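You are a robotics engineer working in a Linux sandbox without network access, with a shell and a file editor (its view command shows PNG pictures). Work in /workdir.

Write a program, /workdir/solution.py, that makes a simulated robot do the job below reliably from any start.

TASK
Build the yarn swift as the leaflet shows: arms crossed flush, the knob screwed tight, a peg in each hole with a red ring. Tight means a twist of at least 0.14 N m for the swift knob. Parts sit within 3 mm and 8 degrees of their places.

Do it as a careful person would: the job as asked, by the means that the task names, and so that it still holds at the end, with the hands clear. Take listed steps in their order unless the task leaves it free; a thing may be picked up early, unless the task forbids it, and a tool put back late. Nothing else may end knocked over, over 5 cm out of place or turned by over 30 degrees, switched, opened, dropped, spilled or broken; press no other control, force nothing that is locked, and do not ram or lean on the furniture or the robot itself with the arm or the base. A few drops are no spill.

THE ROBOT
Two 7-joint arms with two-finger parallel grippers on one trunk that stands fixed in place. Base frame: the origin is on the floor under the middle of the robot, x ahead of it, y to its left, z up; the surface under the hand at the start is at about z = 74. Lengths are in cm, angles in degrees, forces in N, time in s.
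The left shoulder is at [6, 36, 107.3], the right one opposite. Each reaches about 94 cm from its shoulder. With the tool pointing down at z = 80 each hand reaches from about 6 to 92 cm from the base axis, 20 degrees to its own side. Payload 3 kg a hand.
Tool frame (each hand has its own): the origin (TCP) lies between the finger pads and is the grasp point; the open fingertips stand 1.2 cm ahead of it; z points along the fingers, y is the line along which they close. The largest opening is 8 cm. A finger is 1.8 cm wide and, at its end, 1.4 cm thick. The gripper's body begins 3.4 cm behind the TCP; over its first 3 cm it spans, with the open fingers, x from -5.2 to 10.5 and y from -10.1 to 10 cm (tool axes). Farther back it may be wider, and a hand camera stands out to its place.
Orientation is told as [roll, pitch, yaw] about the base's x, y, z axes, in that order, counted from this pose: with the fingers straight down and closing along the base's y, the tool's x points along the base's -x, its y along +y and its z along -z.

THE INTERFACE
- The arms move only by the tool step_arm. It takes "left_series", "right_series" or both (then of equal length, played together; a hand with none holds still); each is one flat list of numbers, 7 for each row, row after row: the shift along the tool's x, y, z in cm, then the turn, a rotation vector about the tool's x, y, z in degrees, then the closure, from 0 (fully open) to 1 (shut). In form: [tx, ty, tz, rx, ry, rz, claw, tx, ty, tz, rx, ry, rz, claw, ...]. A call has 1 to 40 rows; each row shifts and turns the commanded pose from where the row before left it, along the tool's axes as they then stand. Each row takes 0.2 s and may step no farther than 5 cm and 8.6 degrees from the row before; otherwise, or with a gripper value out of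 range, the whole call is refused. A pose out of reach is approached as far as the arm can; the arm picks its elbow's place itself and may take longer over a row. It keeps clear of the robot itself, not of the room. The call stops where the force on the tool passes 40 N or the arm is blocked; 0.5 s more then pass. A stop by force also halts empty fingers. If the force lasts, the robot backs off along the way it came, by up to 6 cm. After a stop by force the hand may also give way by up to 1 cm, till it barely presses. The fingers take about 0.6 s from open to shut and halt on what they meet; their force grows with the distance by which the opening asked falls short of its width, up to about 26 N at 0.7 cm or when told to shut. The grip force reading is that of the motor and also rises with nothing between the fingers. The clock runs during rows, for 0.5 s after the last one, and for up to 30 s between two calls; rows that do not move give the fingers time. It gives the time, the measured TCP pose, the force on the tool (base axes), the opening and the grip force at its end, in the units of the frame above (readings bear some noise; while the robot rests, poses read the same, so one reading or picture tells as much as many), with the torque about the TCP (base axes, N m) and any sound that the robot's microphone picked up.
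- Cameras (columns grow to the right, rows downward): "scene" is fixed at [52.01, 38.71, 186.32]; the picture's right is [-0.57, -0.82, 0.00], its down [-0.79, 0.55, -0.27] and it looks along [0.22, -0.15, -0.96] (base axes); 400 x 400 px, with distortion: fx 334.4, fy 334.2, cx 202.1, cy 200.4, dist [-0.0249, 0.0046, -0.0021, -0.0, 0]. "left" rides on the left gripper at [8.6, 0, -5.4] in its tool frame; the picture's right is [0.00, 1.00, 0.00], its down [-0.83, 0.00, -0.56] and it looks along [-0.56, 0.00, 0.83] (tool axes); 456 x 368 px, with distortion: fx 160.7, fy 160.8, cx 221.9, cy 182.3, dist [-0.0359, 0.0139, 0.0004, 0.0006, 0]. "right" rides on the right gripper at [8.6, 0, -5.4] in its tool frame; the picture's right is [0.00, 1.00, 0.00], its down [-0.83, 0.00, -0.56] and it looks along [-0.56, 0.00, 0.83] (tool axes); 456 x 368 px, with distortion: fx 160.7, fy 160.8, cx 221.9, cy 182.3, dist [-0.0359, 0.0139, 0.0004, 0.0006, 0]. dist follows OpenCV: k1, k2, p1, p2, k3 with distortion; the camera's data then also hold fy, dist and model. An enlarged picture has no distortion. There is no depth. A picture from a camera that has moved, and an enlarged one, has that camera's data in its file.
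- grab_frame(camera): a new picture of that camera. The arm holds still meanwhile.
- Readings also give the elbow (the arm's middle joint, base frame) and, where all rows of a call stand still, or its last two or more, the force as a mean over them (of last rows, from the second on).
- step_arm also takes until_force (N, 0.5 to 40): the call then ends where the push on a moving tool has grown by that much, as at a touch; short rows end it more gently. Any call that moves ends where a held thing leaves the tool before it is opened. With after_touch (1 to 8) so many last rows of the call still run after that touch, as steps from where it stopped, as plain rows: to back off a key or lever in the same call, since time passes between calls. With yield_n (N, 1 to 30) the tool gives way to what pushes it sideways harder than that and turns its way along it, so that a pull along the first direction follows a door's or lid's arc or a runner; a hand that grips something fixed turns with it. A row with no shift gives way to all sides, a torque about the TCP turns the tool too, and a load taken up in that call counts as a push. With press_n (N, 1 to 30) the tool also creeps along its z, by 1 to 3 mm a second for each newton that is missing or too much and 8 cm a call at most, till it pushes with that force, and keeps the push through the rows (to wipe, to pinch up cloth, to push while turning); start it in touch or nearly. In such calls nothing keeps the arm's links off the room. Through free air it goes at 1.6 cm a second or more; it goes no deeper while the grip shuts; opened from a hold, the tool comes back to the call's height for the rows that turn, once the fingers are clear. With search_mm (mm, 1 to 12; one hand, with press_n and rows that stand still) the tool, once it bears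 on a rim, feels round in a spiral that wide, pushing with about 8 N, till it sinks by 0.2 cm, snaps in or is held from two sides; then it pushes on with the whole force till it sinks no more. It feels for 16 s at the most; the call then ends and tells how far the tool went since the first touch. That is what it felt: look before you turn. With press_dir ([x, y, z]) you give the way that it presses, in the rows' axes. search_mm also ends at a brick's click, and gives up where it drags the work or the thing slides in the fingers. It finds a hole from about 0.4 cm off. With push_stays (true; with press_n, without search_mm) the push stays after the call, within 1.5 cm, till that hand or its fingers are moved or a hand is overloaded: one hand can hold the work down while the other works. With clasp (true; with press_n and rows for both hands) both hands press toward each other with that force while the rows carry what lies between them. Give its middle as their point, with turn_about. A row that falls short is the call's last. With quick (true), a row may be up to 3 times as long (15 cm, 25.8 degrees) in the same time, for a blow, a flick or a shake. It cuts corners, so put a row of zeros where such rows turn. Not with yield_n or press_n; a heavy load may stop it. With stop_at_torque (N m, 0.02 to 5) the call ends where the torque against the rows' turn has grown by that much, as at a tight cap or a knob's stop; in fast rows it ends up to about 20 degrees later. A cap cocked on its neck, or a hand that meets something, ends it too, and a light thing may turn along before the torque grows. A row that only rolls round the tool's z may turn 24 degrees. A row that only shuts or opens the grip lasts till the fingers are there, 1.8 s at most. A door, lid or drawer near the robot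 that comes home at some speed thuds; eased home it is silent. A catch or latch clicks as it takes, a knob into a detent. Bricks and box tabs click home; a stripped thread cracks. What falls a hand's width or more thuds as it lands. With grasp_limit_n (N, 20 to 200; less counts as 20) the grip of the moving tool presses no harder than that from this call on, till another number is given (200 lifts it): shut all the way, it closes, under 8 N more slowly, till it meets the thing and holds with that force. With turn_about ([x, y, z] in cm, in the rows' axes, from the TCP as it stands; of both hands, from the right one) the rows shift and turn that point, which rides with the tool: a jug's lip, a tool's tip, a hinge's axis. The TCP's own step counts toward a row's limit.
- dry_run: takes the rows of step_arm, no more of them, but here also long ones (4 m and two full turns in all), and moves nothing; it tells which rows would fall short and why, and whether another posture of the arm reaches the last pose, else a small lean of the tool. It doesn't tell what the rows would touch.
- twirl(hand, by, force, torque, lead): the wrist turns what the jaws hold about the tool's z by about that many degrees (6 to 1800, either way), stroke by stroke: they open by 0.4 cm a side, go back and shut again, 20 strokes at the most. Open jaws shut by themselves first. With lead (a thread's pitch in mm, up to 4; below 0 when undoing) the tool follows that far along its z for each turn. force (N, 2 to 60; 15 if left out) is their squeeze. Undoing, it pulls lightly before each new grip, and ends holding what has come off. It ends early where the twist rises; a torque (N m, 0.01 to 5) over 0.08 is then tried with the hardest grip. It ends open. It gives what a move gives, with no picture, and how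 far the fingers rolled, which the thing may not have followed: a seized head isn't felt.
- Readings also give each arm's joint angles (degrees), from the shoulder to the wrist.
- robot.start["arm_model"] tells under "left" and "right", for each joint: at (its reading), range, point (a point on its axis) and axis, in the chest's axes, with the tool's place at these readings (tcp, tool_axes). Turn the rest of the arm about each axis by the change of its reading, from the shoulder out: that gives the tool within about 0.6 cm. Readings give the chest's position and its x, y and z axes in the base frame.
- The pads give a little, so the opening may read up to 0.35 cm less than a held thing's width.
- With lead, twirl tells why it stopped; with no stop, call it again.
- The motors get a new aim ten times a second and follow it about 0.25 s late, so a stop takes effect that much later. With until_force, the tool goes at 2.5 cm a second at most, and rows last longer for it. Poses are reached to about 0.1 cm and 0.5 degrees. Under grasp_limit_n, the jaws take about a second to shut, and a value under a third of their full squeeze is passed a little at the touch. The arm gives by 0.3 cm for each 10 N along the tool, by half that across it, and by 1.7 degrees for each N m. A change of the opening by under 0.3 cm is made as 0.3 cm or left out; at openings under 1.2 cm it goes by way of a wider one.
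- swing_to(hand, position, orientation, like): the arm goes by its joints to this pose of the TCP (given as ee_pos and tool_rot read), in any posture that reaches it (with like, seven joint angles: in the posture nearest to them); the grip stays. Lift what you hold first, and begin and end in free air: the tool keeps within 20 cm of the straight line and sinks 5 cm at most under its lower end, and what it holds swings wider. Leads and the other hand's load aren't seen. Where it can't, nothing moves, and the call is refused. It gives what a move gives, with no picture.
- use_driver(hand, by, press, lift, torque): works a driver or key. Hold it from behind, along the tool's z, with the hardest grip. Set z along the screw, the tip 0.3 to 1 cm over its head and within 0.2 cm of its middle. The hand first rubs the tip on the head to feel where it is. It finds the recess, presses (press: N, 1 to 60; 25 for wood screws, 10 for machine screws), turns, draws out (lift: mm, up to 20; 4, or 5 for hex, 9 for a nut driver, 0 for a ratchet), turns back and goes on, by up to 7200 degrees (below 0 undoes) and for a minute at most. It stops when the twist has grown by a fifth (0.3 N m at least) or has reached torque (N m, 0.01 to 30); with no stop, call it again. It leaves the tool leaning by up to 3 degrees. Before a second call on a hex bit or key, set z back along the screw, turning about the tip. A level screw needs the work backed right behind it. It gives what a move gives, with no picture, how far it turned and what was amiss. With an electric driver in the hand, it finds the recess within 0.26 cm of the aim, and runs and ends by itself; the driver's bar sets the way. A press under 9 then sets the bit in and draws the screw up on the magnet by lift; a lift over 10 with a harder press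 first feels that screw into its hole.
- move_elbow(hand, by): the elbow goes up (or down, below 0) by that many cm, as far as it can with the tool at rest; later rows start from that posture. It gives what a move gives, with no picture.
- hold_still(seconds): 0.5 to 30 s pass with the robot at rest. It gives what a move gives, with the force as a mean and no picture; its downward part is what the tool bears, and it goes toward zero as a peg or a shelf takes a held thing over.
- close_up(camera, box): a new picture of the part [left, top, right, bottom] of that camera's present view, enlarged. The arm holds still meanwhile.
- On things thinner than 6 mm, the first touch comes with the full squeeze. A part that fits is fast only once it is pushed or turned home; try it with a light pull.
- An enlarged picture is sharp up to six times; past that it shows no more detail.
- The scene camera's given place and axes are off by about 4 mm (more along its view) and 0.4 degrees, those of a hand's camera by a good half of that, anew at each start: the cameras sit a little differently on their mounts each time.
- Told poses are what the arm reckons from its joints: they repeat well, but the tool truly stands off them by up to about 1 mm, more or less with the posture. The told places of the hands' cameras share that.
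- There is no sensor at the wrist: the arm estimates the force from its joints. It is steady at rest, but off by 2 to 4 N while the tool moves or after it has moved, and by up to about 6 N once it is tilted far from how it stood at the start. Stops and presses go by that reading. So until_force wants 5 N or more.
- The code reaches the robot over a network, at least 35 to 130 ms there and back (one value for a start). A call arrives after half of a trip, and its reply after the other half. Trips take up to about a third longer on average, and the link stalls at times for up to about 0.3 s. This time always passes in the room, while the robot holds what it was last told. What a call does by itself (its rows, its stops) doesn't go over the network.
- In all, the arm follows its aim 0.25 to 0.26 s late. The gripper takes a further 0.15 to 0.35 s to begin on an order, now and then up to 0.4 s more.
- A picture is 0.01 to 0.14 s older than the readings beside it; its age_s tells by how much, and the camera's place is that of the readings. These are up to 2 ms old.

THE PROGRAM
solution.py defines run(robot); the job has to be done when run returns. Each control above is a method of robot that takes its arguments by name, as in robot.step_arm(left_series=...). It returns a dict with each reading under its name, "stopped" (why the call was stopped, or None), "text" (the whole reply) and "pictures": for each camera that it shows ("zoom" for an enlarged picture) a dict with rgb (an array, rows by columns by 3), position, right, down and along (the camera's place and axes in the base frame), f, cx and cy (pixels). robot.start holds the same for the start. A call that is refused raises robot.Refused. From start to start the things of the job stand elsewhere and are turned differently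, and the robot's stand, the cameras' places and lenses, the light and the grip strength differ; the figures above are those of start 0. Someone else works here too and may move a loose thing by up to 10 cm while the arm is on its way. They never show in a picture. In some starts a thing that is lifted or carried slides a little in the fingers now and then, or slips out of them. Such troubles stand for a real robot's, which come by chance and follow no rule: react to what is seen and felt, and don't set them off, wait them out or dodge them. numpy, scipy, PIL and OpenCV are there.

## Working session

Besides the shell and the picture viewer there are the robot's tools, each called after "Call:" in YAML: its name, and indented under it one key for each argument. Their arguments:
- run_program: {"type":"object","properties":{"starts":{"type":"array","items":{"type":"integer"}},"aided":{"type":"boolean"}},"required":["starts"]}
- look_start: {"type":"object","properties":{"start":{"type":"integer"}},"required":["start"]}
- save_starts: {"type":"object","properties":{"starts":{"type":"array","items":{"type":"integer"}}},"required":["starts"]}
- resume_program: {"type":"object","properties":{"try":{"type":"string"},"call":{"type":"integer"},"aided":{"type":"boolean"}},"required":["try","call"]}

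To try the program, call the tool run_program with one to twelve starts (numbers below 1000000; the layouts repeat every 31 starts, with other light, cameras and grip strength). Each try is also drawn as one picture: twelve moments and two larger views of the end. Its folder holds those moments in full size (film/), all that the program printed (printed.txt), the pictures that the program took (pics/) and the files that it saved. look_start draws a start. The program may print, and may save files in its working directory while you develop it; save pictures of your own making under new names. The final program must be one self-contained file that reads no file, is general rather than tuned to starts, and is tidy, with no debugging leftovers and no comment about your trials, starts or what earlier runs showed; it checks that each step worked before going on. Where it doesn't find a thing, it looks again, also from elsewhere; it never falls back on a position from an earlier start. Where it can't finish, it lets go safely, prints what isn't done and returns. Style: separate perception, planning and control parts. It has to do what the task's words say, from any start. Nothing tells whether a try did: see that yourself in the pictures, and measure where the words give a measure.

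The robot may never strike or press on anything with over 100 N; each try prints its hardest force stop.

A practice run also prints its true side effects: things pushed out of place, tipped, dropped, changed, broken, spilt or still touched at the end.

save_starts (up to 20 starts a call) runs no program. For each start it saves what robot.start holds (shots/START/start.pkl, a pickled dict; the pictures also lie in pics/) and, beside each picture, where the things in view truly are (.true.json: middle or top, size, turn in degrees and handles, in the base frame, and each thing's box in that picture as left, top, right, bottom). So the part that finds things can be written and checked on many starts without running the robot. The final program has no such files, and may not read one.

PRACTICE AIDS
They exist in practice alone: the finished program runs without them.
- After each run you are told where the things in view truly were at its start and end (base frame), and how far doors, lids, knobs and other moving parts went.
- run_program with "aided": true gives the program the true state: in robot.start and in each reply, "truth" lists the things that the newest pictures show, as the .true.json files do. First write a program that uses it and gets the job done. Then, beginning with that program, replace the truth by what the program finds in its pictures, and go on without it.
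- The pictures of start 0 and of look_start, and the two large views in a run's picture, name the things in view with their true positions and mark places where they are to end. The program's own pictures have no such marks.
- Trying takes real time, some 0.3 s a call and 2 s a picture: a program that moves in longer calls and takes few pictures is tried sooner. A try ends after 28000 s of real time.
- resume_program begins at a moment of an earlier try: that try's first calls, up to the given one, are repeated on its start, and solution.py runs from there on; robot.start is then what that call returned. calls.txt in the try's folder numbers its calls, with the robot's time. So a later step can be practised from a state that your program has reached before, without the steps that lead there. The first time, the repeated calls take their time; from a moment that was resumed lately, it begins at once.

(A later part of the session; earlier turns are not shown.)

```bash
cd /workdir && cat src/30_control.py src/40_job.py
```

```text
# =============================================================================
# Control: one hand with its arm and its camera
# =============================================================================

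def camera_pose(picture):
    axes = np.stack([picture["right"], picture["down"], picture["along"]], -1)
    return frame(picture["position"], Rotation.from_matrix(axes).as_matrix())


class Hand:
    """Moves one arm, works its fingers and takes pictures with its camera."""

    def __init__(self, robot, name):
        self.robot, self.name = robot, name
        self.reading = robot.start
        self.closure = 0.0
        self.load, self.held = None, None
        self.told_mount = inverse(self.pose) @ camera_pose(robot.start["pictures"][name])
        self.mount = self.told_mount
        self.calibrated = False

    def read(self, key):
        return self.reading[f"{self.name}_{key}"]

    @property
    def pose(self):
        return frame(self.read("ee_pos"), turn(*self.read("tool_rot")) @ TOOL_DOWN)

    @property
    def width(self):
        return self.read("width")

    @property
    def twist(self):
        return self.read("wrist_torque")[2]

    @property
    def load_pose(self):
        return self.pose @ self.held

    @property
    def grip(self):
        """Where the tool stands in the frame of its load."""
        return inverse(self.held)

    # ---- moving ----

    def send(self, steps, **options):
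        """Plays rows of six numbers with the present closure, and tells why they stopped."""
        series = [float(value) for step in steps for value in (*step, self.closure)]
        self.reading = self.robot.step_arm(**{f"{self.name}_series": series}, **options)
        if self.load and self.width < hold_of(self.load).width - 0.6:
            lost, self.load = self.load, None
            raise Setback(f"the {lost} slipped out of the fingers")
        return self.reading["stopped"]

    def follow(self, poses, **options):
        steps = []
        for before, after in zip([self.pose] + poses, poses):
            change = inverse(before) @ after
            steps.append(np.r_[change[:3, 3], Rotation.from_matrix(change[:3, :3]).as_rotvec(degrees=True)])
        for first in range(0, len(steps), 40):
            stopped = self.send(steps[first:first + 40], **options)
            if stopped:
                return stopped
        return None

    def glide(self, goal):
        """Goes straight to a pose through free air."""
        step, swing = (3.0, 6.5) if self.load else (4.6, 8.2)
        stopped = self.follow(glide_path(self.name, self.pose, goal, step, swing))
        if stopped or not self.is_at(goal, 1.5, 6):
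            raise Setback(f"the {self.name} hand didn't get to its place ({stopped})")

    def is_at(self, goal, distance, angle):
        error = inverse(self.pose) @ goal
        return (np.linalg.norm(error[:3, 3]) < distance
                and np.degrees(Rotation.from_matrix(error[:3, :3]).magnitude()) < angle)

    def settle(self, goal, tip=(0, 0, 0)):
        """Goes to a pose and takes out what error is left, judged at the point `tip` of the tool."""
        self.glide(goal)
        for _ in range(4):
            if np.linalg.norm(carry(self.pose, tip) - carry(goal, tip)) < 0.04 and self.is_at(goal, 0.2, 0.5):
                break
            self.glide(goal)

    def probe(self, goal, force=7.0, step=0.4):
        """Goes slowly toward a pose; True if it met something on the way."""
        return bool(self.follow(glide_path(self.name, self.pose, goal, step, 3.0), until_force=force))

    def roll(self, angle, advance=0.0, rate=20, **options):
        """Turns the tool about its own axis, clockwise as seen from above, by `rate` degrees a row."""
        count = int(np.ceil(abs(angle) / rate)) or 1
        if self.send([np.array([0, 0, advance, 0, 0, angle]) / count] * count, **options):
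            raise Setback(f"the {self.name} hand was stopped while it turned")

    def wiggle(self, radius):
        """Goes once round a small level circle under a light push down."""
        start = self.pose
        self.follow([shifted(start, radius * heading(angle)) for angle in range(0, 391, 30)] + [start],
                    press_n=3, press_dir=[float(value) for value in -start[2, :3]])

    def rise(self, height):
        self.glide(shifted(self.pose, height * UP))

    def rest(self):
        self.reading = self.robot.hold_still(seconds=0.5)

    def open(self, opening):
        self.load, self.closure = None, 1 - opening / 8
        self.send([np.zeros(6)])

    def close(self):
        self.closure = 1.0
        self.send([np.zeros(6)])

    # ---- looking ----

    def view(self, picture):
        tool = camera_pose(picture) @ inverse(self.told_mount)
        return View(picture, tool @ self.mount, tool, [(tool, hand_screens(self.width))])

    def look(self):
        self.rest()
        return self.view(self.robot.grab_frame(camera=self.name)["pictures"][self.name])

    def look_closer(self, wide, points):
        """An enlarged picture of the part of the wide view that holds these points."""
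        pixels = np.clip(wide.project(points), 0, wide.size)
        low, high = pixels.min(0), pixels.max(0)
        half = wide.size * np.clip(((high - low + 10) / wide.size).max(), 1 / 6, 1) / 2
        middle = np.clip((low + high) / 2, half, wide.size - half)
        reply = self.robot.close_up(camera=self.name, box=[float(v) for v in (*(middle - half), *(middle + half))])
        return self.view(reply["pictures"]["zoom"])


# =============================================================================
# Control: the job, step by step
# =============================================================================

PARKING = {"left": tool_pose((45, 48, 105), 0), "right": tool_pose((45, -48, 105), 0)}
SURVEY_STOPS = (("left", 54), ("right", -2), ("right", -28), ("left", 26))
SURVEY_ROUNDS = ((62, 103, 0, 8), (56, 98, 35, 20), (66, 101, -35, 0))  # x, z, yaw, tilt
PITCH, STROKE, TIGHT = 0.15, 284, 0.2
PATIENCE = 3


class Job:
    """Builds the swift; after any setback it looks round again and takes up the step that is due."""

    def __init__(self, robot):
        self.robot = robot
        self.hands = {name: Hand(robot, name) for name in HANDS}
        self.world = World()
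        self.planner = Planner(self.world)
        self.observer = Observer(self.world)
        self.errand = None
        self.tight = False

    def run(self):
        for _ in range(PATIENCE):
            try:
                self.look_around()
                while self.advance():
                    pass
                break
            except (Setback, self.robot.Refused) as setback:
                print("setback:", setback)
        self.finish()

    def advance(self):
        """Does the next step; False once nothing is left to do."""
        world = self.world
        due = [name for name in SEAT if name not in world.mounted or name != "knob" and not world.seated(name)]
        if self.errand:
            hand, deliver = self.errand
            if hand.load:
                deliver(hand)
            self.errand = None
        elif "lower arm" not in world.mounted and self.make_room():
            pass
        elif due:
            self.fetch(due[0], lambda hands: self.planner.pick_for_seat(due[0], hands), self.thread_on)
        elif not self.tight:
            self.screw_down()
        elif world.empty_holes():
            self.next_peg()
        else:
            self.inspect()
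            return bool(world.empty_holes())
        return True

    def finish(self):
        for hand in self.hands.values():
            try:
                self.park(hand)
            except (Setback, self.robot.Refused) as setback:
                print("setback:", setback)
        undone = [f"the {name} isn't mounted" for name in SEAT if name not in self.world.mounted]
        undone += ["the knob isn't tight"] * (not self.tight)
        undone += [f"{name} isn't in a red hole" for name in PEGS if name not in self.world.mounted]
        print("Not done: " + "; ".join(undone) if undone else "The swift is built.")

    # ---- getting about ----

    def travel(self, hand, goal):
        load = hand.load and (hand.load, hand.held)
        route = self.planner.route(hand.name, hand.pose, goal, hand.width, load)
        if route is None:
            raise Setback(f"the {hand.name} hand has no clear way")
        for pose in route:
            if not hand.is_at(pose, 0.3, 1):
                hand.glide(pose)

    def park(self, hand):
        if not hand.is_at(PARKING[hand.name], 2, 10):
            self.travel(hand, PARKING[hand.name])

    def ready(self, name):
        """The hand of this name, with the other one out of its way and its camera calibrated."""
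        hand = self.hands[name]
        for other in self.hands.values():
            if other is not hand:
                self.park(other)
        if not hand.calibrated:
            self.calibrate(hand)
        return hand

    # ---- looking ----

    def look(self, hand):
        wide = hand.look()
        self.observer.watch(wide)
        return wide

    def look_around(self):
        """Surveys the table, again from elsewhere while anything is missing."""
        hands = self.hands.values()
        for hand in hands:
            if hand.closure == 1 and not hand.load:
                hand.open(min(hand.width + 1.5, 8))
        for x, z, yaw, tilt in SURVEY_ROUNDS:
            views = []
            for hand in hands:
                if self.world.poses:
                    self.park(hand)
            for name, y in SURVEY_STOPS:
                self.travel(self.hands[name], tool_pose((x, y, z), yaw, tilt))
                views.append(self.observer.past_load(self.hands[name]))
            survey = self.observer.start_survey(views, hands)
            if "lower arm" in self.world.mounted and "foot" in self.world.poses:
                self.inspect()
            missing = self.observer.take_stock(survey, hands)
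            if not missing:
                return
        print("not found:", ", ".join(missing))

    def calibrate(self, hand):
        """Shows the hand's camera the foot or the rack from several sides."""
        poses = self.world.poses
        name = min((name for name in ("foot", "rack") if name in poses),
                   key=lambda name: gap(poses[name][:3, 3], SHOULDERS[hand.name]))
        sightings = []
        for turned, height in ((0, 25), (110, 19), (55, 25), (0, 19), (-55, 25), (-110, 19)):
            position = within_reach(hand.name, poses[name][:3, 3] + height * UP, 70)
            self.travel(hand, tool_pose(position, wrist_yaw(hand.name, position, turned)))
            wide = self.look(hand)
            sightings.append([wide, hand.look_closer(wide, placed_balls(name, poses[name])[:, :3])])
        self.observer.calibrate(hand, name, sightings)

    def inspect(self, name=None):
        """Looks at the swift from above, to see how the cross stands and where it has pegs."""
        axis = self.world.axis
        hand = self.ready(name or (self.errand[0].name if self.errand else nearest_hand(axis)))
        toward = bearing(hand.name, axis)
        self.travel(hand, tool_pose(within_reach(hand.name, axis - 5 * heading(toward) + 28 * UP, 72), toward))
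        wide = self.observer.past_load(hand)
        self.observer.read_cross(hand, wide)
        if self.tight:
            self.observer.read_pegs(hand, wide)

    # ---- taking and leaving ----

    def reach_for(self, name, choose):
        """Brings open fingers round a part; `choose` plans the grasp for the hands that it is given."""
        def planned(hands):
            grasp = choose(hands) if name in self.world.poses else None
            if grasp is None:
                raise Setback(f"no hand can take the {name}")
            return grasp, shifted(grasp.pose @ grasp.grip, LOOK_HEIGHT * UP)

        hand = self.ready(planned(HANDS)[0].hand)
        grasp, above = planned([hand.name])
        for _ in range(3):
            hand.open(grasp.opening)
            self.travel(hand, above)
            wide = self.look(hand)
            self.observer.locate(hand, wide, name, (1.2, 1.2, 0.15, 0, 0, 3 * (name in ARMS)))
            if name in ARMS:
                self.observer.read_rings(wide, name)
            grasp, above = planned([hand.name])
            if hand.is_at(above, 2, 20):
                break
        hand.open(grasp.opening)
        self.travel(hand, above)
        hand.settle(above)
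        goal, before = grasp.pose @ grasp.grip, self.world.poses[name][:3, 3]
        if hand.probe(goal, step=0.5) and hand.pose[2, 3] > goal[2, 3] + 0.25:
            self.world.forget(name)
            raise Setback(f"the fingers met something on the way to the {name}")
        pose = self.observer.locate(hand, hand.look(), name, (0.4, 0.4, 0.15, 0, 0, 1.5 * (name in ARMS)))
        hand.settle(shifted(goal, (pose[:3, 3] - before) * [1, 1, 0]))
        return hand, grasp

    def clasp(self, hand, name):
        hand.close()
        if abs(hand.width - hold_of(name).width + 0.05) > 0.35:
            self.world.forget(name)
            raise Setback(f"the fingers didn't close on the {name}")

    def fetch(self, name, choose, deliver):
        """Picks a part up, and notes what is to be done with it."""
        hand, grasp = self.reach_for(name, choose)
        self.clasp(hand, name)
        offset = carry(inverse(hand.pose), self.world.poses[name][:3, 3]) * [1, 0, 1]
        hand.load, hand.held = name, frame(offset, grasp.grip[:3, :3].T)
        self.world.take(name)
        self.errand = hand, deliver
        hand.follow(glide_path(hand.name, hand.pose, shifted(hand.pose, 2.5 * UP), 0.7, 3))

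    def release(self, hand):
        """Lets go of the load, and looks at it from above."""
        hand.open(hold_of(hand.load).openings[-1])
        hand.rise(LOOK_HEIGHT)
        return hand.look()

    def set_down(self, hand, position):
        name = hand.load
        _, pose = self.planner.place(name, hand.name, hand.grip, position)
        if pose is None:
            raise Setback(f"the {name} can't be set down there")
        self.travel(hand, shifted(pose, 3 * UP) @ hand.grip)
        self.observer.measure_load(hand, self.look(hand))
        hand.settle(shifted(pose, 1.0 * UP) @ hand.grip)
        if hand.probe(pose @ hand.grip, step=0.3) and hand.load_pose[2, 3] > pose[2, 3] + 0.4:
            raise Setback(f"something lies under the {name}")
        self.world.move(name, pose)
        self.observer.locate(hand, self.release(hand), name, (0.6, 0.6, 0.15, 0, 0, 0))

    def relocate(self, name, position):
        def choose(hands):
            return self.planner.pick(name, lambda hand, grip: self.planner.place(name, hand, grip, position)[0], hands)

        self.fetch(name, choose, lambda hand: self.set_down(hand, position))

    def make_room(self):
        """Moves one thing that isn't well placed for building; False if all are."""
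        world, planner = self.world, self.planner
        site = planner.site() if not world.mounted else world.axis
        if site is None:
            raise Setback("there is no room to build")
        small = [name for name in ("ring", "knob") if name in world.poses and name not in world.mounted]
        if gap(site, world.axis) > 1:
            small = [name for name in small if gap(world.poses[name][:3, 3], site) < 11.5]
            if not small:
                self.relocate("foot", site)
                return True
        else:
            small = [name for name in small if not planner.mountable(name, site)]
        for name in small:
            spot = next(planner.spots(name, site), None)
            if spot is None:
                raise Setback(f"there is no room for the {name}")
            self.relocate(name, spot)
            return True
        return False

    # ---- the spindle ----

    def thread_on(self, hand):
        """Lowers the held part over the spindle into its seat."""
        name, world = hand.load, self.world
        _, seat = self.planner.seat(name, hand.name, hand.grip)
        if seat is None:
            raise Setback(f"the {name} can't be brought to the spindle")
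        yaw, tip = yaw_of(seat), (SPINDLE_TOP - SEAT[name]) * UP
        for _ in range(4):
            aside = 5 * heading(yaw + 90) * (name in ARMS)
            if (aside @ heading(bearing(hand.name, world.axis))) > 0:
                aside = -aside
            self.travel(hand, shifted(level(world.axis + SEAT[name] * UP, yaw), tip + 2.5 * UP + aside) @ hand.grip)
            wide = self.look(hand)
            self.observer.measure_load(hand, wide)
            self.observer.locate(hand, wide, "foot", (0.8, 0.8, 0.2, 0, 0, 0))
            if name == "upper arm":
                lower = self.observer.locate(hand, wide, "lower arm", (0.2, 0.2, 0.2, 1, 1, 4))
                yaw += wrapped(yaw_of(lower) + 90 - yaw, 180)
            seat = level(world.axis + SEAT[name] * UP, yaw)
            hand.glide(shifted(seat, tip + 1.2 * UP) @ hand.grip)
            hand.settle(shifted(seat, tip + 0.3 * UP) @ hand.grip, hand.held[:3, 3])
            if self.start_thread(hand, seat) if name == "knob" else self.lower_onto(hand, seat):
                return
            hand.glide(shifted(seat, tip + 1.5 * UP) @ hand.grip)
        raise Setback(f"the {name} doesn't go on the spindle")

    def lower_onto(self, hand, seat):
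        """Slides the held part down the spindle and leaves it; False if it doesn't get there."""
        name, world = hand.load, self.world
        if hand.probe(shifted(seat, (SPINDLE_TOP - SEAT[name] - 0.6) * UP) @ hand.grip, step=0.15):
            return False
        goal = shifted(seat, 0.05 * UP) @ hand.grip
        for _ in range(4):
            if not hand.probe(goal, step=0.25) or hand.pose[2, 3] < goal[2, 3] + 0.25:
                break
            hand.wiggle(0.12)
        else:
            return False
        world.poses[name] = seat
        pose = self.observer.locate(hand, self.release(hand), name, (0.3, 0.3, 0.6, 2, 2, 3 * (name in ARMS)))
        world.mount(name, pose)
        return True

    def start_thread(self, hand, seat):
        """Sets the knob on the spindle and gives it its first turn; False if it isn't on it."""
        top = self.world.axis[2] + SPINDLE_TOP
        hand.probe(shifted(seat, (top - 0.3 - seat[2, 3]) * UP) @ hand.grip, force=5, step=0.1)
        tool, centre = hand.pose, hand.load_pose[:3, 3]
        angles = np.arange(8, wrist_turn(hand.name, tool) + WRIST_SPAN - 8, 8)
        hand.follow([orbit(tool, centre, -angle) for angle in angles], press_n=4)
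        self.world.mount("knob", level(hand.load_pose[:3, 3]))
        hand.open(hold_of("knob").openings[0])
        return True

    def screw_down(self):
        """Runs the knob down the thread stroke by stroke, and tightens it."""
        world = self.world
        name = min(HANDS, key=lambda name: gap(self.hands[name].pose[:3, 3], world.axis)
                   + 100 * (gap(world.axis, SHOULDERS[name]) > 79))
        hand, site, push = self.ready(name), world.axis, 8
        for _ in range(16):
            idle = self.regrip_knob(hand)
            height = world.poses["knob"][2, 3] - world.axis[2] - SEAT["knob"]
            if gap(hand.pose[:3, 3], site) > 0.4:
                hand.glide(shifted(hand.pose, (site - hand.pose[:3, 3]) * [1, 1, 0]))
            print("stroke", height, idle)
            if height > 0.14:
                hand.roll(STROKE, PITCH * STROKE / 360)
            elif self.tighten(hand, idle, push):
                self.tight = True
                return
            else:
                push = min(push + 0.5, 10)
        raise Setback("the knob doesn't get tight")

    def regrip_knob(self, hand):
        """Takes the knob with the wrist wound back; returns what the wrist's torque reads with no load."""
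        world, grip = self.world, shifted(grip_on("knob"), 0.15 * UP)
        yaw = wrist_yaw(hand.name, world.axis, STROKE / 2)
        hand.open(hold_of("knob").openings[0])
        if gap(hand.pose[:3, 3], world.axis) > 1 or hand.pose[2, 3] > world.poses["knob"][2, 3] + 3:
            self.travel(hand, level(world.poses["knob"][:3, 3] + LOOK_HEIGHT * UP, yaw - 120) @ grip)
            knob = self.observer.locate(hand, hand.look(), "knob", (1, 1, 0.6, 0, 0, 0))
            hand.settle(level(knob[:3, 3] + 3 * UP, yaw - 120) @ grip)
            hand.probe(level(knob[:3, 3], yaw - 120) @ grip)
        back, readings = wrist_turn(hand.name, hand.pose) - STROKE / 2, []
        for _ in range(4):
            hand.roll(back / 4)
            readings.append(hand.twist)
        knob = self.observer.locate(hand, hand.look(), "knob", (0.5, 0.5, 0.4, 0, 0, 0))
        world.move("foot", level((*knob[:2, 3], world.axis[2])))
        world.poses["knob"] = knob
        hand.settle(level(knob[:3, 3], yaw) @ grip)
        self.clasp(hand, "knob")
        return np.mean(readings)

    def tighten(self, hand, idle, push):
        """Turns the knob slowly, pushing so that the foot grips the table; True if it took the twist.

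        The twist is read as a mean over the last steps, and it counts only if the swift turned along.
        """
        before, twists = yaw_of(self.world.poses["upper arm"]), []
        hand.send([np.zeros(6)] * 4, press_n=push, push_stays=True)
        while len(twists) < STROKE // 20 and (len(twists) < 4 or np.mean(twists[-4:]) < TIGHT):
            hand.roll(20, rate=5, press_n=push, push_stays=True)
            twists.append(hand.twist - idle)
        print("twists", np.array(twists), hand.read("ee_pos"))
        hand.glide(shifted(hand.pose, 0.2 * UP))
        hand.open(hold_of("knob").openings[0])
        if np.mean(twists[-4:]) < TIGHT:
            return False
        hand.rise(LOOK_HEIGHT)
        self.inspect(hand.name)
        return abs(wrapped(yaw_of(self.world.poses["upper arm"]) - before, 180)) > 12

    # ---- the pegs ----

    def next_peg(self):
        planner = self.planner
        grasps = {name: planner.pick_for_hole(name) for name in PEGS
                  if name in self.world.poses and name not in self.world.mounted}
        names = [name for name in grasps if grasps[name]]
        if not names:
            raise Setback("no peg can be brought to a hole")
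        name = min(names, key=lambda name: grasps[name].cost)
        self.fetch(name, lambda hands: planner.pick_for_hole(name, hands), self.plant)

    def plant(self, hand):
        """Stands the held peg in a hole with a red ring."""
        name, world = hand.load, self.world
        _, hole, seat = self.planner.best_hole(name, hand.name, hand.grip)
        if seat is None:
            raise Setback("no empty hole is in reach")
        focus = [np.add(box(1.7, 1.7, 0.5, ARM_HEIGHT), (hole.offset, 0, 0))]
        for _ in range(4):
            self.travel(hand, shifted(seat, (TENON + 3) * UP) @ hand.grip)
            wide = self.look(hand)
            self.observer.measure_load(hand, wide)
            self.observer.locate(hand, wide, hole.arm, (0.5, 0.5, 0.2, 1, 1, 3), focus)
            seat = frame(world.hole(hole.arm, hole.offset).position, seat[:3, :3])
            hand.settle(shifted(seat, (TENON + 0.3) * UP) @ hand.grip, hand.held[:3, 3])
            hand.probe(shifted(seat, 0.7 * UP) @ hand.grip, step=0.15)
            if self.observer.depth_in_hole(hand, hole, focus) > 0.5:
                hand.probe(shifted(seat, 0.05 * UP) @ hand.grip, step=0.2)
                world.poses[name] = seat
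                pose = self.observer.locate(hand, self.release(hand), name, (0.5, 0.5, 0.8, 3, 3, 0),
                                            [box(0.9, 0.9, TENON, PEG_LENGTH)])
                if pose[2, 3] > seat[2, 3] + 0.25:
                    raise Setback("the peg isn't down in its hole")
                world.mount(name, pose)
                return
            hand.rise(2)
        raise Setback("the peg doesn't go into its hole")


def run(robot):
    Job(robot).run()
```

```bash
cd /workdir && cat debug.py dev.py t11.py t12.py m.py; cat runs/020_start2/printed.txt | head -150
```

```text
# ---------------- development hooks (not part of the final program) ----------------
import pickle as _pk, time as _tm, traceback as _tb
np.set_printoptions(precision=2, suppress=True, linewidth=200)
_S = dict(n=0, calls=0, job=None, last=None)
def _t(): return "[%4d %6.1f]" % (_S["calls"], _S["last"]["time_s"] if _S["last"] else 0)
def _ps(p): return "None" if p is None else "%s y%.1f l%.1f" % (p[:3, 3], yaw_of(p), lean_of(p))
class _Robot:
    def __init__(s, r): s._r = r; s.start = r.start; s.Refused = r.Refused
    def __getattr__(s, k):
        f = getattr(s._r, k)
        def g(**a):
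            r = f(**a); _S["calls"] += 1
            if "time_s" in r: _S["last"] = r
            if r.get("stopped"):
                h = "left" if "left_series" in a else "right"
                print(_t(), "   STOP", r["stopped"][:90], r[h + "_ee_pos"], r[h + "_contact_force"])
            for l in r.get("text", "").split("\n"):
                if "sound" in l or "heard" in l or "thud" in l or "click" in l: print(_t(), "   SOUND", l)
            return r
        return g
_fo = fit_outline
def fit_outline(views, shape, pose, spread):
    m = _fo(views, shape, pose, spread); _S["match"] = (views, shape, m); return m
def _draw(views, shape, m, txt):
    ims = []
    for v in views:
        im = cv2.resize(v.rgb[:, :, ::-1].astype(np.uint8), None, fx=1.5, fy=1.5, interpolation=cv2.INTER_CUBIC)
        for e in m.edges:
            if e.view is v:
                hit = ((np.abs(e.offsets) < 1.5) & (e.weights > 0.4)).any(-1)
                for q, h in zip(e.pixels, hit):
                    cv2.circle(im, (int(round((q[0] + .5) * 1.5 - .5)), int(round((q[1] + .5) * 1.5 - .5))), 1, (0, 255, 0) if h else (255, 0, 255), -1)
        ims.append(cv2.resize(im, (684, 552)))
    im = np.hstack(ims); cv2.putText(im, txt, (3, 16), 0, .55, (0, 255, 255), 1); return im
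def _dump(v): return dict(rgb=v.rgb.astype(np.uint8), focal=v.focal, centre=v.centre, lens=v.lens, camera=v.camera, tool=v.tool, screens=v.screens)
_fit = Observer.fit
def _fit2(self, hand, wide, name, pose, spread, focus=None):
    p = _fit(self, hand, wide, name, pose, spread, focus); views, shape, m = _S["match"]; _S["n"] += 1
    d = inverse(pose) @ m.pose
    txt = "f%03d %s %s%s sup %.2f n%d" % (_S["n"], hand.name[0], "held " * (hand.load == name), name, m.support, m.count)
    print(_t(), "  ", txt, _ps(m.pose), "d", d[:3, 3], Rotation.from_matrix(d[:3, :3]).as_rotvec(degrees=True), "" if p is not None else "FAIL")
    cv2.imwrite("f%03d.jpg" % _S["n"], _draw(views, shape, m, txt), [1, 85])
    if p is None or m.support < 0.75 or _KEEP: _pk.dump(dict(views=[_dump(v) for v in views], name=name, pose=pose, spread=spread, result=m.pose), open("f%03d.pkl" % _S["n"], "wb"))
    return p
Observer.fit = _fit2
_ss = Observer.start_survey
def _ss2(self, views, hands):
    _S["n"] += 1; print(_t(), "survey s%03d" % _S["n"])
    cv2.imwrite("s%03d.jpg" % _S["n"], np.vstack([np.hstack([v.rgb[:, :, ::-1] for v in views[k:k + 2]]) for k in range(0, len(views), 2)]).astype(np.uint8))
    _pk.dump(dict(views=[_dump(v) for v in views], world=self.world.__dict__), open("s%03d.pkl" % _S["n"], "wb"))
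    return _ss(self, views, hands)
Observer.start_survey = _ss2
def _wrap(cls, name, show=lambda s, r, *a: ""):
    if not hasattr(cls, name): return
    f = getattr(cls, name)
    def g(s, *a, **k):
        if cls is Job: print(_t(), name, *[x.name + ":" + str(x.load) if isinstance(x, Hand) else x for x in a if not callable(x) and np.ndim(x) < 2])
        r = f(s, *a, **k); t = show(s, r, *a)
        if t: print(_t(), "   ->", name, t)
        return r
    setattr(cls, name, g)
for _n in ("set_down", "relocate", "thread_on", "start_thread", "screw_down", "plant", "inspect", "look_around", "calibrate", "rake", "drag", "spin"): _wrap(Job, _n)
_wrap(Job, "lower_onto", lambda s, r, *a: str(r))
_wrap(Job, "reach_for", lambda s, r, *a: "%s open %.1f cost %.1f tool %s %s" % (r[0].name, r[1].opening, r[1].cost, r[0].read("ee_pos"), r[0].read("tool_rot")))
_wrap(Observer, "take_stock", lambda s, r, *a: "missing %s " % r + " ".join("%s %s" % (n, p[:3, 3].round(1)) for n, p in s.world.poses.items()))
_wrap(Observer, "calibrate", lambda s, r, h, *a: "%s %s" % ((inverse(h.told_mount) @ h.mount)[:3, 3], Rotation.from_matrix((inverse(h.told_mount) @ h.mount)[:3, :3]).as_rotvec(degrees=True)))
_wrap(Observer, "depth_in_hole", lambda s, r, *a: "%.2f" % r)
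_wrap(Observer, "read_rings", lambda s, r, *a: str(s.world.red))
_wrap(Hand, "wiggle", lambda s, r, *a: str(s.read("ee_pos")))
_wrap(Hand, "close", lambda s, r: "width %.2f" % s.width)
_KEEP = False
_run = run
def run(robot):
    try: _run(_Robot(robot))
    except Exception: _tb.print_exc(file=__import__("sys").stdout)
    print(_t(), "end")
import glob,pickle,os,sys
def load_src(upto=None):
    g={}
    for f in sorted(glob.glob('/workdir/src/[0-9]*.py')):
        if upto and os.path.basename(f)>upto: break
        exec(compile(open(f).read(),f,'exec'),g)
    return g
globals().update({k:v for k,v in load_src().items() if not k.startswith('__')})
np.set_printoptions(precision=3,suppress=True,linewidth=170)
def told_camera(p):
    R=np.stack([p['right'],p['down'],p['along']],1); u,_,v=np.linalg.svd(R); return frame(p['position'],u@v)
_R=np.array([[0,1,0],[-0.8268,0,-0.5624],[-0.5624,0,0.8268]]).T; _u,_,_v=np.linalg.svd(_R)
NOM={'left':frame((8.56,0,-5.357),_u@_v),'right':frame((8.575,0,-5.448),_u@_v)}
def loadview(f,hand,corr=np.zeros(6),screens=True,held=None):
    p=pickle.load(open(f if f.endswith('.pkl') else f+'.pkl','rb'))
    tool=told_camera(p)@inverse(NOM[hand]); w=p['state'][hand+'_width']
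    sc=[]
    if screens and 'hand_screens' in globals(): sc=[(tool,hand_screens(w))]
    v=View(p,tool@NOM[hand]@nudge(np.array(corr,float)),tool,sc); v.name=f; v.state=p['state']; v.hand=hand
    return v
def draw(view,edges=None,shape=None,pose=None,scale=2,txt=''):
    im=cv2.resize(view.rgb[:,:,::-1].astype(np.uint8),None,fx=scale,fy=scale,interpolation=cv2.INTER_CUBIC)
    def dot(q,c): cv2.circle(im,(int(round((q[0]+0.5)*scale-0.5)),int(round((q[1]+0.5)*scale-0.5))),1,c,-1)
    if shape is not None:
        P,_=shape.outline(carry(inverse(pose),view.eye))
        for q in view.project(carry(pose,P)): dot(q,(255,255,0))
    if edges is not None:
        hit=((np.abs(edges.offsets)<1.5)&(edges.weights>0.4)).any(-1)
        for q,h in zip(edges.pixels,hit): dot(q,(0,255,0) if h else (255,0,255))
    cv2.putText(im,txt or getattr(view,'name','')[-34:],(3,14),0,0.5,(0,255,255),1)
    return im
def sheet(ims,cols,out,w=None):
    if w: ims=[cv2.resize(i,(w,int(i.shape[0]*w/i.shape[1])),interpolation=cv2.INTER_AREA) for i in ims]
    h=max(i.shape[0] for i in ims); W=max(i.shape[1] for i in ims)
    ims=[cv2.copyMakeBorder(i,0,h-i.shape[0],0,W-i.shape[1],0) for i in ims]
    while len(ims)%cols: ims.append(np.zeros_like(ims[0]))
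    cv2.imwrite(out,np.vstack([np.hstack(ims[r:r+cols]) for r in range(0,len(ims),cols)]))
from t6 import *
import time,types
def world_of(d):
    W=World(); O=Observer(W); m=O.take_stock(O.start_survey(survey_views(d),[]),[]); return W,m
if __name__=='__main__':
  if not os.path.exists('/tmp/worlds.pkl'):
    out=[]
    for d in sets():
        W,m=world_of(d); print(d,m); out.append(W.__dict__)
    pickle.dump(out,open('/tmp/worlds.pkl','wb'))
  for k,dd in enumerate(pickle.load(open('/tmp/worlds.pkl','rb'))):
    if len(sys.argv)>1 and str(k) not in sys.argv[1:]: continue
    W=World(); W.__dict__.update(dd); W.red={a:12.0 for a in ARMS}; P=Planner(W); t=time.time(); o=[]
    def desc(n,g):
        if g is None: o.append(n+' NONE!!!'); return
        tl=np.degrees(np.arctan2(g.grip[0,2],-g.grip[2,2])); T=g.pose@g.grip
        o.append('%s:%s t%.0f c%.1f'%(n[:5],g.hand[0],tl,g.cost))
    site=P.site()
    if site is None: print(k,'NO SITE'); continue
    o.append('site %s from %s c%.1f R%.0f L%.0f'%(site[:2].round(),W.axis[:2].round(),P.site_cost(site),gap(site,SHOULDERS['right']),gap(site,SHOULDERS['left'])))
    ax=W.axis; fp=W.poses['foot']
    for n in ('ring','knob'):
        W.move('foot',level(site))
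        g=P.pick_for_seat(n,extra=[P.sweep_spheres(site)] if n=='knob' else ())
        W.move('foot',fp)
        if g is None or gap(W.poses[n][:3,3],site)<11.5 and gap(site,ax)>1:
            sp=next(P.spots(n,site),None)
            if sp is None: o.append('NO SPOT!!!'); continue
            desc('stage '+n,P.pick(n,lambda h,gr:P.place(n,h,gr,sp)[0])); o[-1]='STAGE %s %s '%(n,sp[:2])+o[-1]; W.move(n,level(sp))
    if gap(site,ax)>1:
        desc('foot',P.pick('foot',lambda h,gr:P.place('foot',h,gr,site)[0])); W.move('foot',level(site))
    for n in SEAT:
        g=P.pick_for_seat(n); desc(n,g)
        if g is None: break
        c,pose=P.seat(n,g.hand,g.grip)
        r=P.route(g.hand,shifted(g.pose@g.grip,2.5*UP),shifted(pose,(SPINDLE_TOP-SEAT[n]+2.5)*UP)@g.grip,3,(n,inverse(g.grip)))
        o[-1]+=' h%.0f/%d'%(max(p[2,3] for p in r),len(r)) if r else ' NOROUTE!!!'
        W.forget(n); W.mount(n,pose)
    else:
      for n in PEGS:
        g=P.pick_for_hole(n); desc('p',g)
        if g is None: continue
        c,hole,pose=P.best_hole(n,g.hand,g.grip); W.forget(n); W.mount(n,pose)
    print(k,' | '.join(o),'%.1fs'%(time.time()-t),flush=True)
from t6 import *
def plan_image(W,S=7,txt='',tools=()):
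    im=np.full((60*S,120*S,3),60,np.uint8)
    def px(p): return (int((72-p[1])*S),int((105-p[0])*S))
    for i,j in np.argwhere(W.inset>0)[::1]:
        x,y=GRID[i,j]; cv2.circle(im,px((x,y)),3,(60,90,60),-1)
    for b in W.backdrop: cv2.circle(im,px(b),int(b[3]*S),(200,200,200),1)
    for n,p in W.poses.items():
        c={'foot':(40,70,120),'ring':(0,220,255),'knob':(0,0,255),'lower arm':(140,200,230),'upper arm':(40,120,230),'rack':(120,160,180),'peg':(255,255,255)}[kind_of(n)]
        for b in placed_balls(n,p): cv2.circle(im,px(b),int(b[3]*S),c,-1)
    for h in HANDS: cv2.circle(im,px(SHOULDERS[h]),80*S,(255,128,0),1)
    cv2.putText(im,txt,(3,20),0,.7,(0,255,255),2)
    return im
if __name__=='__main__':
    ims=[]
    for k in map(int,sys.argv[1:]):
        W=World(); W.__dict__.update(pickle.load(open('/tmp/worlds.pkl','rb'))[k]); ims.append(plan_image(W,txt=str(k)))
        print(k,{n:p[:2,3].round(1).tolist() for n,p in W.poses.items() if n not in PEGS[1:3]})
    sheet(ims,2,'/tmp/m1.png',800)
import sys,cv2,numpy as np,glob
# usage: m.py cols width files...
cols,w=int(sys.argv[1]),int(sys.argv[2])
ims=[cv2.imread(f) for p in sys.argv[3:] for f in sorted(glob.glob(p))]
ims=[cv2.resize(i,(w,int(i.shape[0]*w/i.shape[1])),interpolation=cv2.INTER_AREA) for i in ims]
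h=max(i.shape[0] for i in ims); ims=[cv2.copyMakeBorder(i,0,h-i.shape[0],0,0,0) for i in ims]
while len(ims)%cols: ims.append(np.zeros_like(ims[0]))
cv2.imwrite('/tmp/m1.png',np.vstack([np.hstack(ims[r:r+cols]) for r in range(0,len(ims),cols)]))
[   0    0.0] look_around
[  12   15.7] survey s001
[  12   15.7]    -> take_stock missing [] foot [69.6  9.4 74. ] lower arm [79.  29.2 74. ] upper arm [81.  37.9 74. ] rack [ 75.8 -28.7  74. ] peg 1 [ 75.8 -36.2  74.5] peg 2 [ 75.8 -31.2  74.5] peg 3 [ 75.8 -26.2  74.5] peg 4 [ 75.7 -21.2  74.5] ring [ 63.9 -31.4  74. ] knob [ 63.8 -18.8  74. ]
[  12   15.7] relocate foot [61.  5. 74.]
[  12   15.7] reach_for foot
[  13   20.4] calibrate left:None
[  37   44.1]    -> calibrate [0.09 0.3  0.02] [-0.1   0.25 -0.11]
[  42   53.0]    f002 l foot sup 0.93 n541 [69.97  9.65 74.  ] y0.5 l0.0 d [ 0.01 -0.    0.  ] [0. 0. 0.] 
[  52   62.6]    f003 l foot sup 0.88 n464 [69.96  9.68 74.03] y0.5 l0.0 d [-0.01  0.03  0.03] [0. 0. 0.] 
[  53   63.6]    -> reach_for left open 3.5 cost 1.7 tool [69.94, 9.67, 80.1] [0.4, -0.2, -22.2]
[  54   65.0]    -> close width 0.79
[  55   66.8] set_down left:foot [61.  5. 74.]
[  59   69.6]    f004 l held foot sup 0.92 n344 [60.99  4.97 77.04] y-29.2 l0.3 d [ 0.    0.03 -0.  ] [ 0.04  0.1  -0.  ] 
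[  66   76.4]    f005 l foot sup 0.94 n530 [61.02  5.01 74.02] y-29.4 l0.0 d [0.01 0.02 0.02] [0. 0. 0.] 
[  66   76.4] reach_for ring
[  67   80.1] calibrate right:None
[  92  104.9]    -> calibrate [-0.11  0.12  0.12] [-0.13  0.33 -0.2 ]
[  97  111.6]    f006 r ring sup 0.97 n364 [ 64.02 -31.25  74.05] y0.0 l0.0 d [0.12 0.16 0.05] [0. 0. 0.] 
[ 103  118.2]    f007 r ring sup 0.97 n364 [ 64.   -31.25  74.02] y0.0 l0.0 d [-0.02  0.01 -0.02] [0. 0. 0.] 
[ 104  119.3]    -> reach_for right open 5.0 cost 1.5 tool [64.02, -31.27, 75.45] [0.3, 0.1, 4.6]
[ 105  120.5]    -> close width 2.75
[ 106  122.3] thread_on right:ring
[ 110  126.9]    f008 r held ring sup 1.00 n240 [60.95  4.87 84.77] y36.9 l0.6 d [ 0.01 -0.05 -0.02] [-0.43 -0.26  0.  ] 
[ 111  126.9]    f009 r foot sup 0.95 n539 [61.03  4.87 74.  ] y-29.6 l0.0 d [-0.   -0.03 -0.02] [0. 0. 0.] 
[ 117  131.9] lower_onto right:ring
[ 119  135.9]    STOP stopped in row 5 (right hand): the force on the tool changed by as much as was asked; the  [61.07, 4.9, 82.65] [0.8, 2.3, 0.6]
[ 120  139.5]    -> wiggle [61.05, 4.93, 81.47]
[ 126  145.7]    f010 r ring sup 0.97 n286 [61.1   4.91 78.02] y36.6 l0.5 d [ 0.08 -0.01  0.02] [ 0.05 -0.47  0.  ] 
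[ 126  145.7]    -> lower_onto True
[ 126  145.7] reach_for lower arm
[ 133  155.7]    f011 l lower arm sup 0.93 n710 [79.56 29.52 74.05] y-184.3 l0.0 d [-0.54 -0.32  0.05] [0.   0.   0.34] 
[ 133  155.7]    -> read_rings {'lower arm': 12.0}
[ 144  166.1]    f012 l lower arm sup 0.98 n364 [79.56 29.48 74.03] y-184.3 l0.0 d [-0.01  0.04 -0.02] [ 0.    0.   -0.02] 
[ 149  170.4]    -> reach_for left open 5.6 cost 1.9 tool [79.51, 29.49, 75.43] [0.0, 0.4, -4.2]
[ 150  172.3]    -> close width 3.39
[ 151  174.0] thread_on left:lower arm
[ 157  181.6]    f013 l held lower arm sup 0.98 n330 [56.13  3.58 84.86] y-74.5 l0.6 d [-0.01  0.    0.03] [ 0.05 -0.34 -0.04] 
[ 158  181.6]    f014 l foot sup 0.90 n312 [61.11  5.02 74.05] y-29.6 l0.0 d [-0.01  0.17  0.05] [0. 0. 0.] 
[ 160  184.2] lower_onto left:lower arm
[ 167  193.1]    f015 l lower arm sup 0.93 n638 [61.11  5.01 79.03] y-74.6 l0.2 d [ 0.01 -0.   -0.01] [ 0.19  0.16 -0.07] 
[ 167  193.1]    -> lower_onto True
[ 167  193.1] reach_for upper arm
[ 172  198.5]    f016 l upper arm sup 0.91 n729 [81.5  38.24 74.02] y-187.3 l0.0 d [-0.49 -0.43  0.02] [0.   0.   0.42] 
[ 172  198.5]    -> read_rings {'lower arm': 12.0, 'upper arm': 12.0}
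[ 183  208.8]    f017 l upper arm sup 0.97 n374 [81.53 38.23 74.03] y-187.3 l0.0 d [-0.03  0.01  0.01] [0.   0.   0.02] 
[ 184  209.8]    -> reach_for left open 5.6 cost 4.8 tool [78.33, 38.64, 75.41] [-0.2, -0.1, -7.2]
[ 185  211.5]    -> close width 3.41
[ 186  213.3] thread_on left:upper arm
[ 191  219.3]    f018 l held upper arm sup 0.97 n337 [59.67  9.92 84.94] y15.0 l0.5 d [0.   0.06 0.01] [0.28 0.11 0.14] 
[ 192  219.3]    f019 l foot sup 0.93 n144 [61.11  5.03 74.03] y-29.6 l0.0 d [-0.    0.   -0.01] [0. 0. 0.] 
[ 193  219.3]    f020 l lower arm sup 0.92 n742 [61.11  5.04 79.03] y-74.7 l0.3 d [-0.02  0.01  0.01] [ 0.07 -0.41 -0.14] 
[ 199  225.2] lower_onto left:upper arm
[ 201  230.6]    STOP stopped in row 12 (left hand): the force on the tool changed by as much as was asked; the  [57.99, 4.05, 81.37] [1.1, -0.6, 2.4]
[ 202  234.1]    -> wiggle [57.97, 4.07, 80.78]
[ 208  238.9]    f021 l upper arm sup 0.93 n683 [61.1   5.01 78.99] y15.3 l0.4 d [-0.01 -0.02 -0.04] [0.28 0.22 0.06] 
[ 208  238.9]    -> lower_onto True
[ 208  238.9] reach_for knob
[ 214  247.8]    f022 r knob sup 0.99 n270 [ 63.89 -18.72  74.05] y0.0 l0.0 d [0.14 0.08 0.05] [0. 0. 0.] 
[ 220  254.2]    f023 r knob sup 0.97 n304 [ 63.88 -18.71  74.02] y0.0 l0.0 d [-0.01  0.01 -0.03] [0. 0. 0.] 
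[ 225  258.3]    -> reach_for right open 5.4 cost 1.7 tool [63.92, -18.68, 75.96] [-0.1, 0.6, 31.5]
[ 226  260.0]    -> close width 3.30
[ 227  261.7] thread_on right:knob
[ 233  272.2]    f024 r held knob sup 0.87 n224 [61.06  4.99 84.96] y-158.0 l0.6 d [-0.03  0.04  0.02] [ 0.38 -0.21 -0.  ] 
[ 234  272.2]    f025 r foot sup 0.90 n219 [61.18  4.85 74.02] y-29.6 l0.0 d [ 0.15 -0.12 -0.01] [0. 0. 0.] 
[ 240  277.2] start_thread right:knob
[ 243  287.7] screw_down
[ 251  295.2]    f026 r knob sup 0.94 n302 [61.27  4.87 81.88] y0.0 l0.0 d [ 0.08 -0.03 -0.  ] [0. 0. 0.] 
[ 257  301.0]    -> close width 3.30
stroke 0.6605969790878161 0.095
[ 266  312.0]    f027 r knob sup 0.90 n304 [61.44  4.83 81.8 ] y0.0 l0.0 d [ 0.17 -0.04 -0.08] [0. 0. 0.] 
[ 269  315.5]    -> close width 3.32
stroke 0.5758547756444896 0.052500000000000005
[ 278  327.0]    f028 r knob sup 0.87 n300 [61.53  4.84 81.69] y0.0 l0.0 d [ 0.09  0.01 -0.1 ] [0. 0. 0.] 
[ 281  330.4]    -> close width 3.30
stroke 0.4741493690614247 0.07
[ 290  342.2]    f029 r knob sup 0.86 n306 [61.65  4.78 81.6 ] y0.0 l0.0 d [ 0.12 -0.06 -0.09] [0. 0. 0.] 
[ 296  348.0]    -> close width 3.32
stroke 0.38338964345503523 0.04750000000000001
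[ 306  360.3]    f030 r knob sup 0.89 n300 [61.3   4.86 81.49] y0.0 l0.0 d [-0.36  0.07 -0.11] [0. 0. 0.] 
[ 309  364.0]    -> close width 3.30
stroke 0.2722184060674975 0.07
[ 318  375.2]    f031 r knob sup 0.87 n302 [61.46  4.87 81.41] y0.0 l0.0 d [ 0.16  0.01 -0.08] [0. 0. 0.] 
[ 324  381.1]    -> close width 3.32
stroke 0.19037906462316112 0.08
[ 333  392.3]    f032 r knob sup 0.82 n304 [61.54  4.93 81.29] y0.0 l0.0 d [ 0.08  0.07 -0.12] [0. 0. 0.] 
[ 339  398.9]    -> close width 3.30
stroke 0.0690732087085335 -0.0075
twists [ 0.11  0.12  0.12  0.02  0.11  0.07  0.18  0.19 -0.01  0.17  0.33  0.35] [61.27, 4.92, 82.82]
[ 356  422.2] inspect right
[ 360  425.7]    f033 r foot sup 0.91 n114 [61.22  4.91 74.  ] y0.0 l0.0 d [-0.32 -0.02 -0.02] [0. 0. 0.] 
[ 361  425.7]    f034 r upper arm sup 0.90 n1292 [61.2   4.95 79.04] y-172.2 l0.0 d [ 0.02 -0.04  0.04] [0.   0.   0.81] 
[ 366  430.9]    f035 r knob sup 0.95 n266 [61.19  4.83 81.26] y0.8 l0.0 d [-0.03 -0.08 -0.  ] [0. 0. 0.] 
[ 379  443.2]    f036 r knob sup 0.85 n300 [61.25  4.95 81.24] y0.8 l0.0 d [ 0.06  0.12 -0.03] [0. 0. 0.] 
[ 381  445.5]    -> close width 3.30
stroke 0.04010675122400453 -0.049999999999999996
twists [0.34 0.36 0.41 0.3 ] [61.24, 4.94, 82.8]
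[ 389  455.7] inspect right
[ 393  460.5]    f037 r foot sup 0.92 n100 [61.3   5.01 73.96] y0.0 l0.0 d [ 0.05  0.06 -0.03] [0. 0. 0.] 
[ 394  460.5]    f038 r upper arm sup 0.89 n1355 [61.25  5.01 79.05] y-189.2 l0.0 d [0.05 0.01 0.09] [ 0.    0.   -0.23] 
[ 394  460.5] reach_for peg 4
[ 400  466.1]    f039 r peg 4 sup 0.94 n500 [ 75.97 -21.08  74.45] y-269.7 l0.0 d [ 0.12 -0.23 -0.05] [0. 0. 0.] 
[ 412  476.7]    f040 r peg 4 sup 0.96 n388 [ 75.98 -21.08  74.45] y-269.7 l0.0 d [ 0.01 -0.01 -0.  ] [0. 0. 0.] 
[ 413  477.8]    -> reach_for right open 3.4 cost 2.6 tool [75.98, -21.1, 82.66] [0.1, 0.2, 42.1]
[ 414  479.0]    -> close width 1.28
[ 415  480.8] plant right:peg 4
[ 421  487.0]    f041 r held peg 4 sup 0.90 n343 [63.15 16.71 83.95] y43.0 l0.4 d [-0.   -0.06  0.03] [-0.19 -0.07 -0.  ] 
[ 422  487.0]    f042 r lower arm sup 0.94 n700 [61.29  4.94 79.01] y80.7 l0.1 d [-0.07 -0.    0.05] [-0.09 -0.07 -0.06] 
[ 431  495.5]    f043 r lower arm sup 0.97 n574 [61.29  4.94 79.02] y80.8 l0.2 d [0.01 0.01 0.01] [-0.04 -0.01  0.05] 
[ 431  495.5]    -> depth_in_hole 0.83
[ 437  501.2]    f044 r peg 4 sup 0.96 n374 [63.29 16.8  79.49] y42.7 l0.8 d [ 0.06 -0.03 -0.04] [-0.06 -0.78  0.  ] 
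[ 437  501.2] reach_for peg 3
[ 443  506.5]    f045 r peg 3 sup 0.97 n486 [ 76.   -26.07  74.45] y-269.7 l0.0 d [ 0.13 -0.23 -0.05] [0. 0. 0.] 
[ 452  514.6]    f046 r peg 3 sup 0.96 n383 [ 75.98 -26.08  74.46] y-269.7 l0.0 d [-0.01  0.02  0.  ] [0. 0. 0.] 
[ 457  518.9]    -> reach_for right open 3.4 cost 2.6 tool [76.04, -25.99, 82.7] [0.0, 0.0, 45.6]
[ 458  520.3]    -> close width 1.25
[ 459  522.1] plant right:peg 3
[ 465  527.4]    f047 r held peg 3 sup 0.89 n347 [73.09  3.02 84.21] y30.2 l0.3 d [ 0.02 -0.01  0.09] [ 0.01 -0.26  0.  ] 
[ 466  527.4]    f048 r upper arm sup 0.94 n721 [61.23  4.83 78.91] y-189.3 l0.3 d [-0.01  0.17 -0.14] [ 0.    0.34 -0.02] 
[ 475  535.9]    f049 r upper arm sup 0.97 n571 [61.24  4.86 78.91] y-189.5 l0.4 d [-0.   -0.03 -0.  ] [-0.02  0.09 -0.15] 
[ 475  535.9]    -> depth_in_hole 0.82
[ 481  541.6]    f050 r peg 3 sup 0.95 n372 [73.15  2.89 79.42] y30.2 l0.4 d [ 0.06 -0.04 -0.07] [ 0.06 -0.38  0.  ] 
[ 481  541.6] reach_for peg 1
[ 487  546.9]    f051 r peg 1 sup 0.92 n490 [ 75.99 -36.03  74.45] y-269.7 l0.0 d [ 0.17 -0.17 -0.05] [0. 0. 0.] 
[ 498  556.4]    f052 r peg 1 sup 0.95 n388 [ 76.   -36.01  74.46] y-269.7 l0.0 d [ 0.02 -0.01  0.01] [0. 0. 0.] 
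[ 499  557.5]    -> reach_for right open 3.4 cost 3.0 tool [75.99, -36.03, 82.65] [0.2, 0.2, -44.8]
[ 500  558.7]    -> close width 1.25
[ 501  560.4] plant right:peg 1
[ 508  568.6]    f053 r held peg 1 sup 0.89 n336 [49.41  6.75 83.93] y44.5 l0.2 d [-0.03 -0.06 -0.01] [-0.1  -0.19 -0.  ] 
[ 509  568.6]    f054 r upper arm sup 0.95 n952 [61.27  5.02 79.01] y-189.5 l0.2 d [-0.01 -0.19  0.1 ] [-0.21 -0.22 -0.21] 
[ 514  574.0]    f055 r upper arm sup 0.94 n824 [61.26  5.03 79.03] y-189.3 l0.2 d [ 0.02 -0.01  0.02] [ 0.   -0.02  0.19] 
[ 514  574.0]    -> depth_in_hole 0.87
[ 520  579.8]    f056 r peg 1 sup 0.88 n414 [49.49  7.02 79.58] y44.6 l0.8 d [ 0.05 -0.03  0.09] [-0.04 -0.79 -0.  ] 
[ 520  579.8] reach_for peg 2
[ 526  585.5]    f057 r peg 2 sup 0.97 n474 [ 75.98 -31.05  74.44] y-269.7 l0.0 d [ 0.15 -0.19 -0.06] [0. 0. 0.] 
[ 533  591.9]    f058 r peg 2 sup 0.97 n374 [ 75.98 -31.05  74.47] y-269.7 l0.0 d [-0.01  0.    0.03] [0. 0. 0.] 
[ 536  594.5]    -> reach_for right open 3.4 cost 2.5 tool [76.0, -31.07, 82.64] [-0.3, -0.2, 4.2]
[ 537  596.0]    -> close width 1.30
[ 538  597.8] plant right:peg 2
[ 544  603.0]    f059 r held peg 2 sup 0.90 n346 [59.25 -6.96 84.15] y28.4 l0.6 d [-0.01  0.05  0.02] [ 0.36 -0.11 -0.  ] 
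[ 545  603.0]    f060 r lower arm sup 0.94 n960 [61.11  4.95 79.02] y80.6 l0.3 d [-0.02  0.18  0.01] [-0.09  0.28  0.13] 
[ 552  610.0]    f061 r lower arm sup 0.97 n824 [61.1   4.94 79.05] y80.4 l0.2 d [-0.01  0.01  0.02] [ 0.   -0.09 -0.17] 
[ 552  610.0]    -> depth_in_hole 0.86
[ 558  615.3]    f062 r peg 2 sup 0.95 n374 [59.18 -6.9  79.52] y28.6 l0.6 d [ 0.02 -0.02 -0.05] [-0.01 -0.62  0.  ] 
[ 558  615.3] inspect
[ 563  622.5]    f063 l foot sup 0.90 n115 [61.27  5.04 73.96] y0.0 l0.0 d [-0.03  0.04 -0.01] [0. 0. 0.] 
[ 564  622.5]    f064 l upper arm sup 0.81 n1243 [61.27  5.06 79.01] y-189.7 l0.0 d [-0.   -0.02  0.05] [0.   0.   0.31] 
[ 565  622.5]    f065 l peg 1 sup 0.95 n414 [59.09 -6.49 79.57] y-0.0 l1.1 d [-0.16  0.29  0.11] [1.04 0.48 0.  ] 
[ 566  622.5]    f066 l peg 2 sup 0.91 n414 [63.22 16.86 79.57] y0.0 l0.4 d [-0.07 -0.01  0.11] [ 0.09 -0.41  0.  ] 
[ 567  622.5]    f067 l peg 3 sup 0.94 n360 [73.1   3.06 79.22] y-0.0 l2.1 d [ 0.01  0.02 -0.29] [ 0.77  1.95 -0.  ] 
[ 568  622.5]    f068 l peg 4 sup 0.76 n290 [49.49  7.16 79.37] y0.0 l0.5 d [ 0.05  0.08 -0.14] [ 0.47 -0.03  0.  ] 
```

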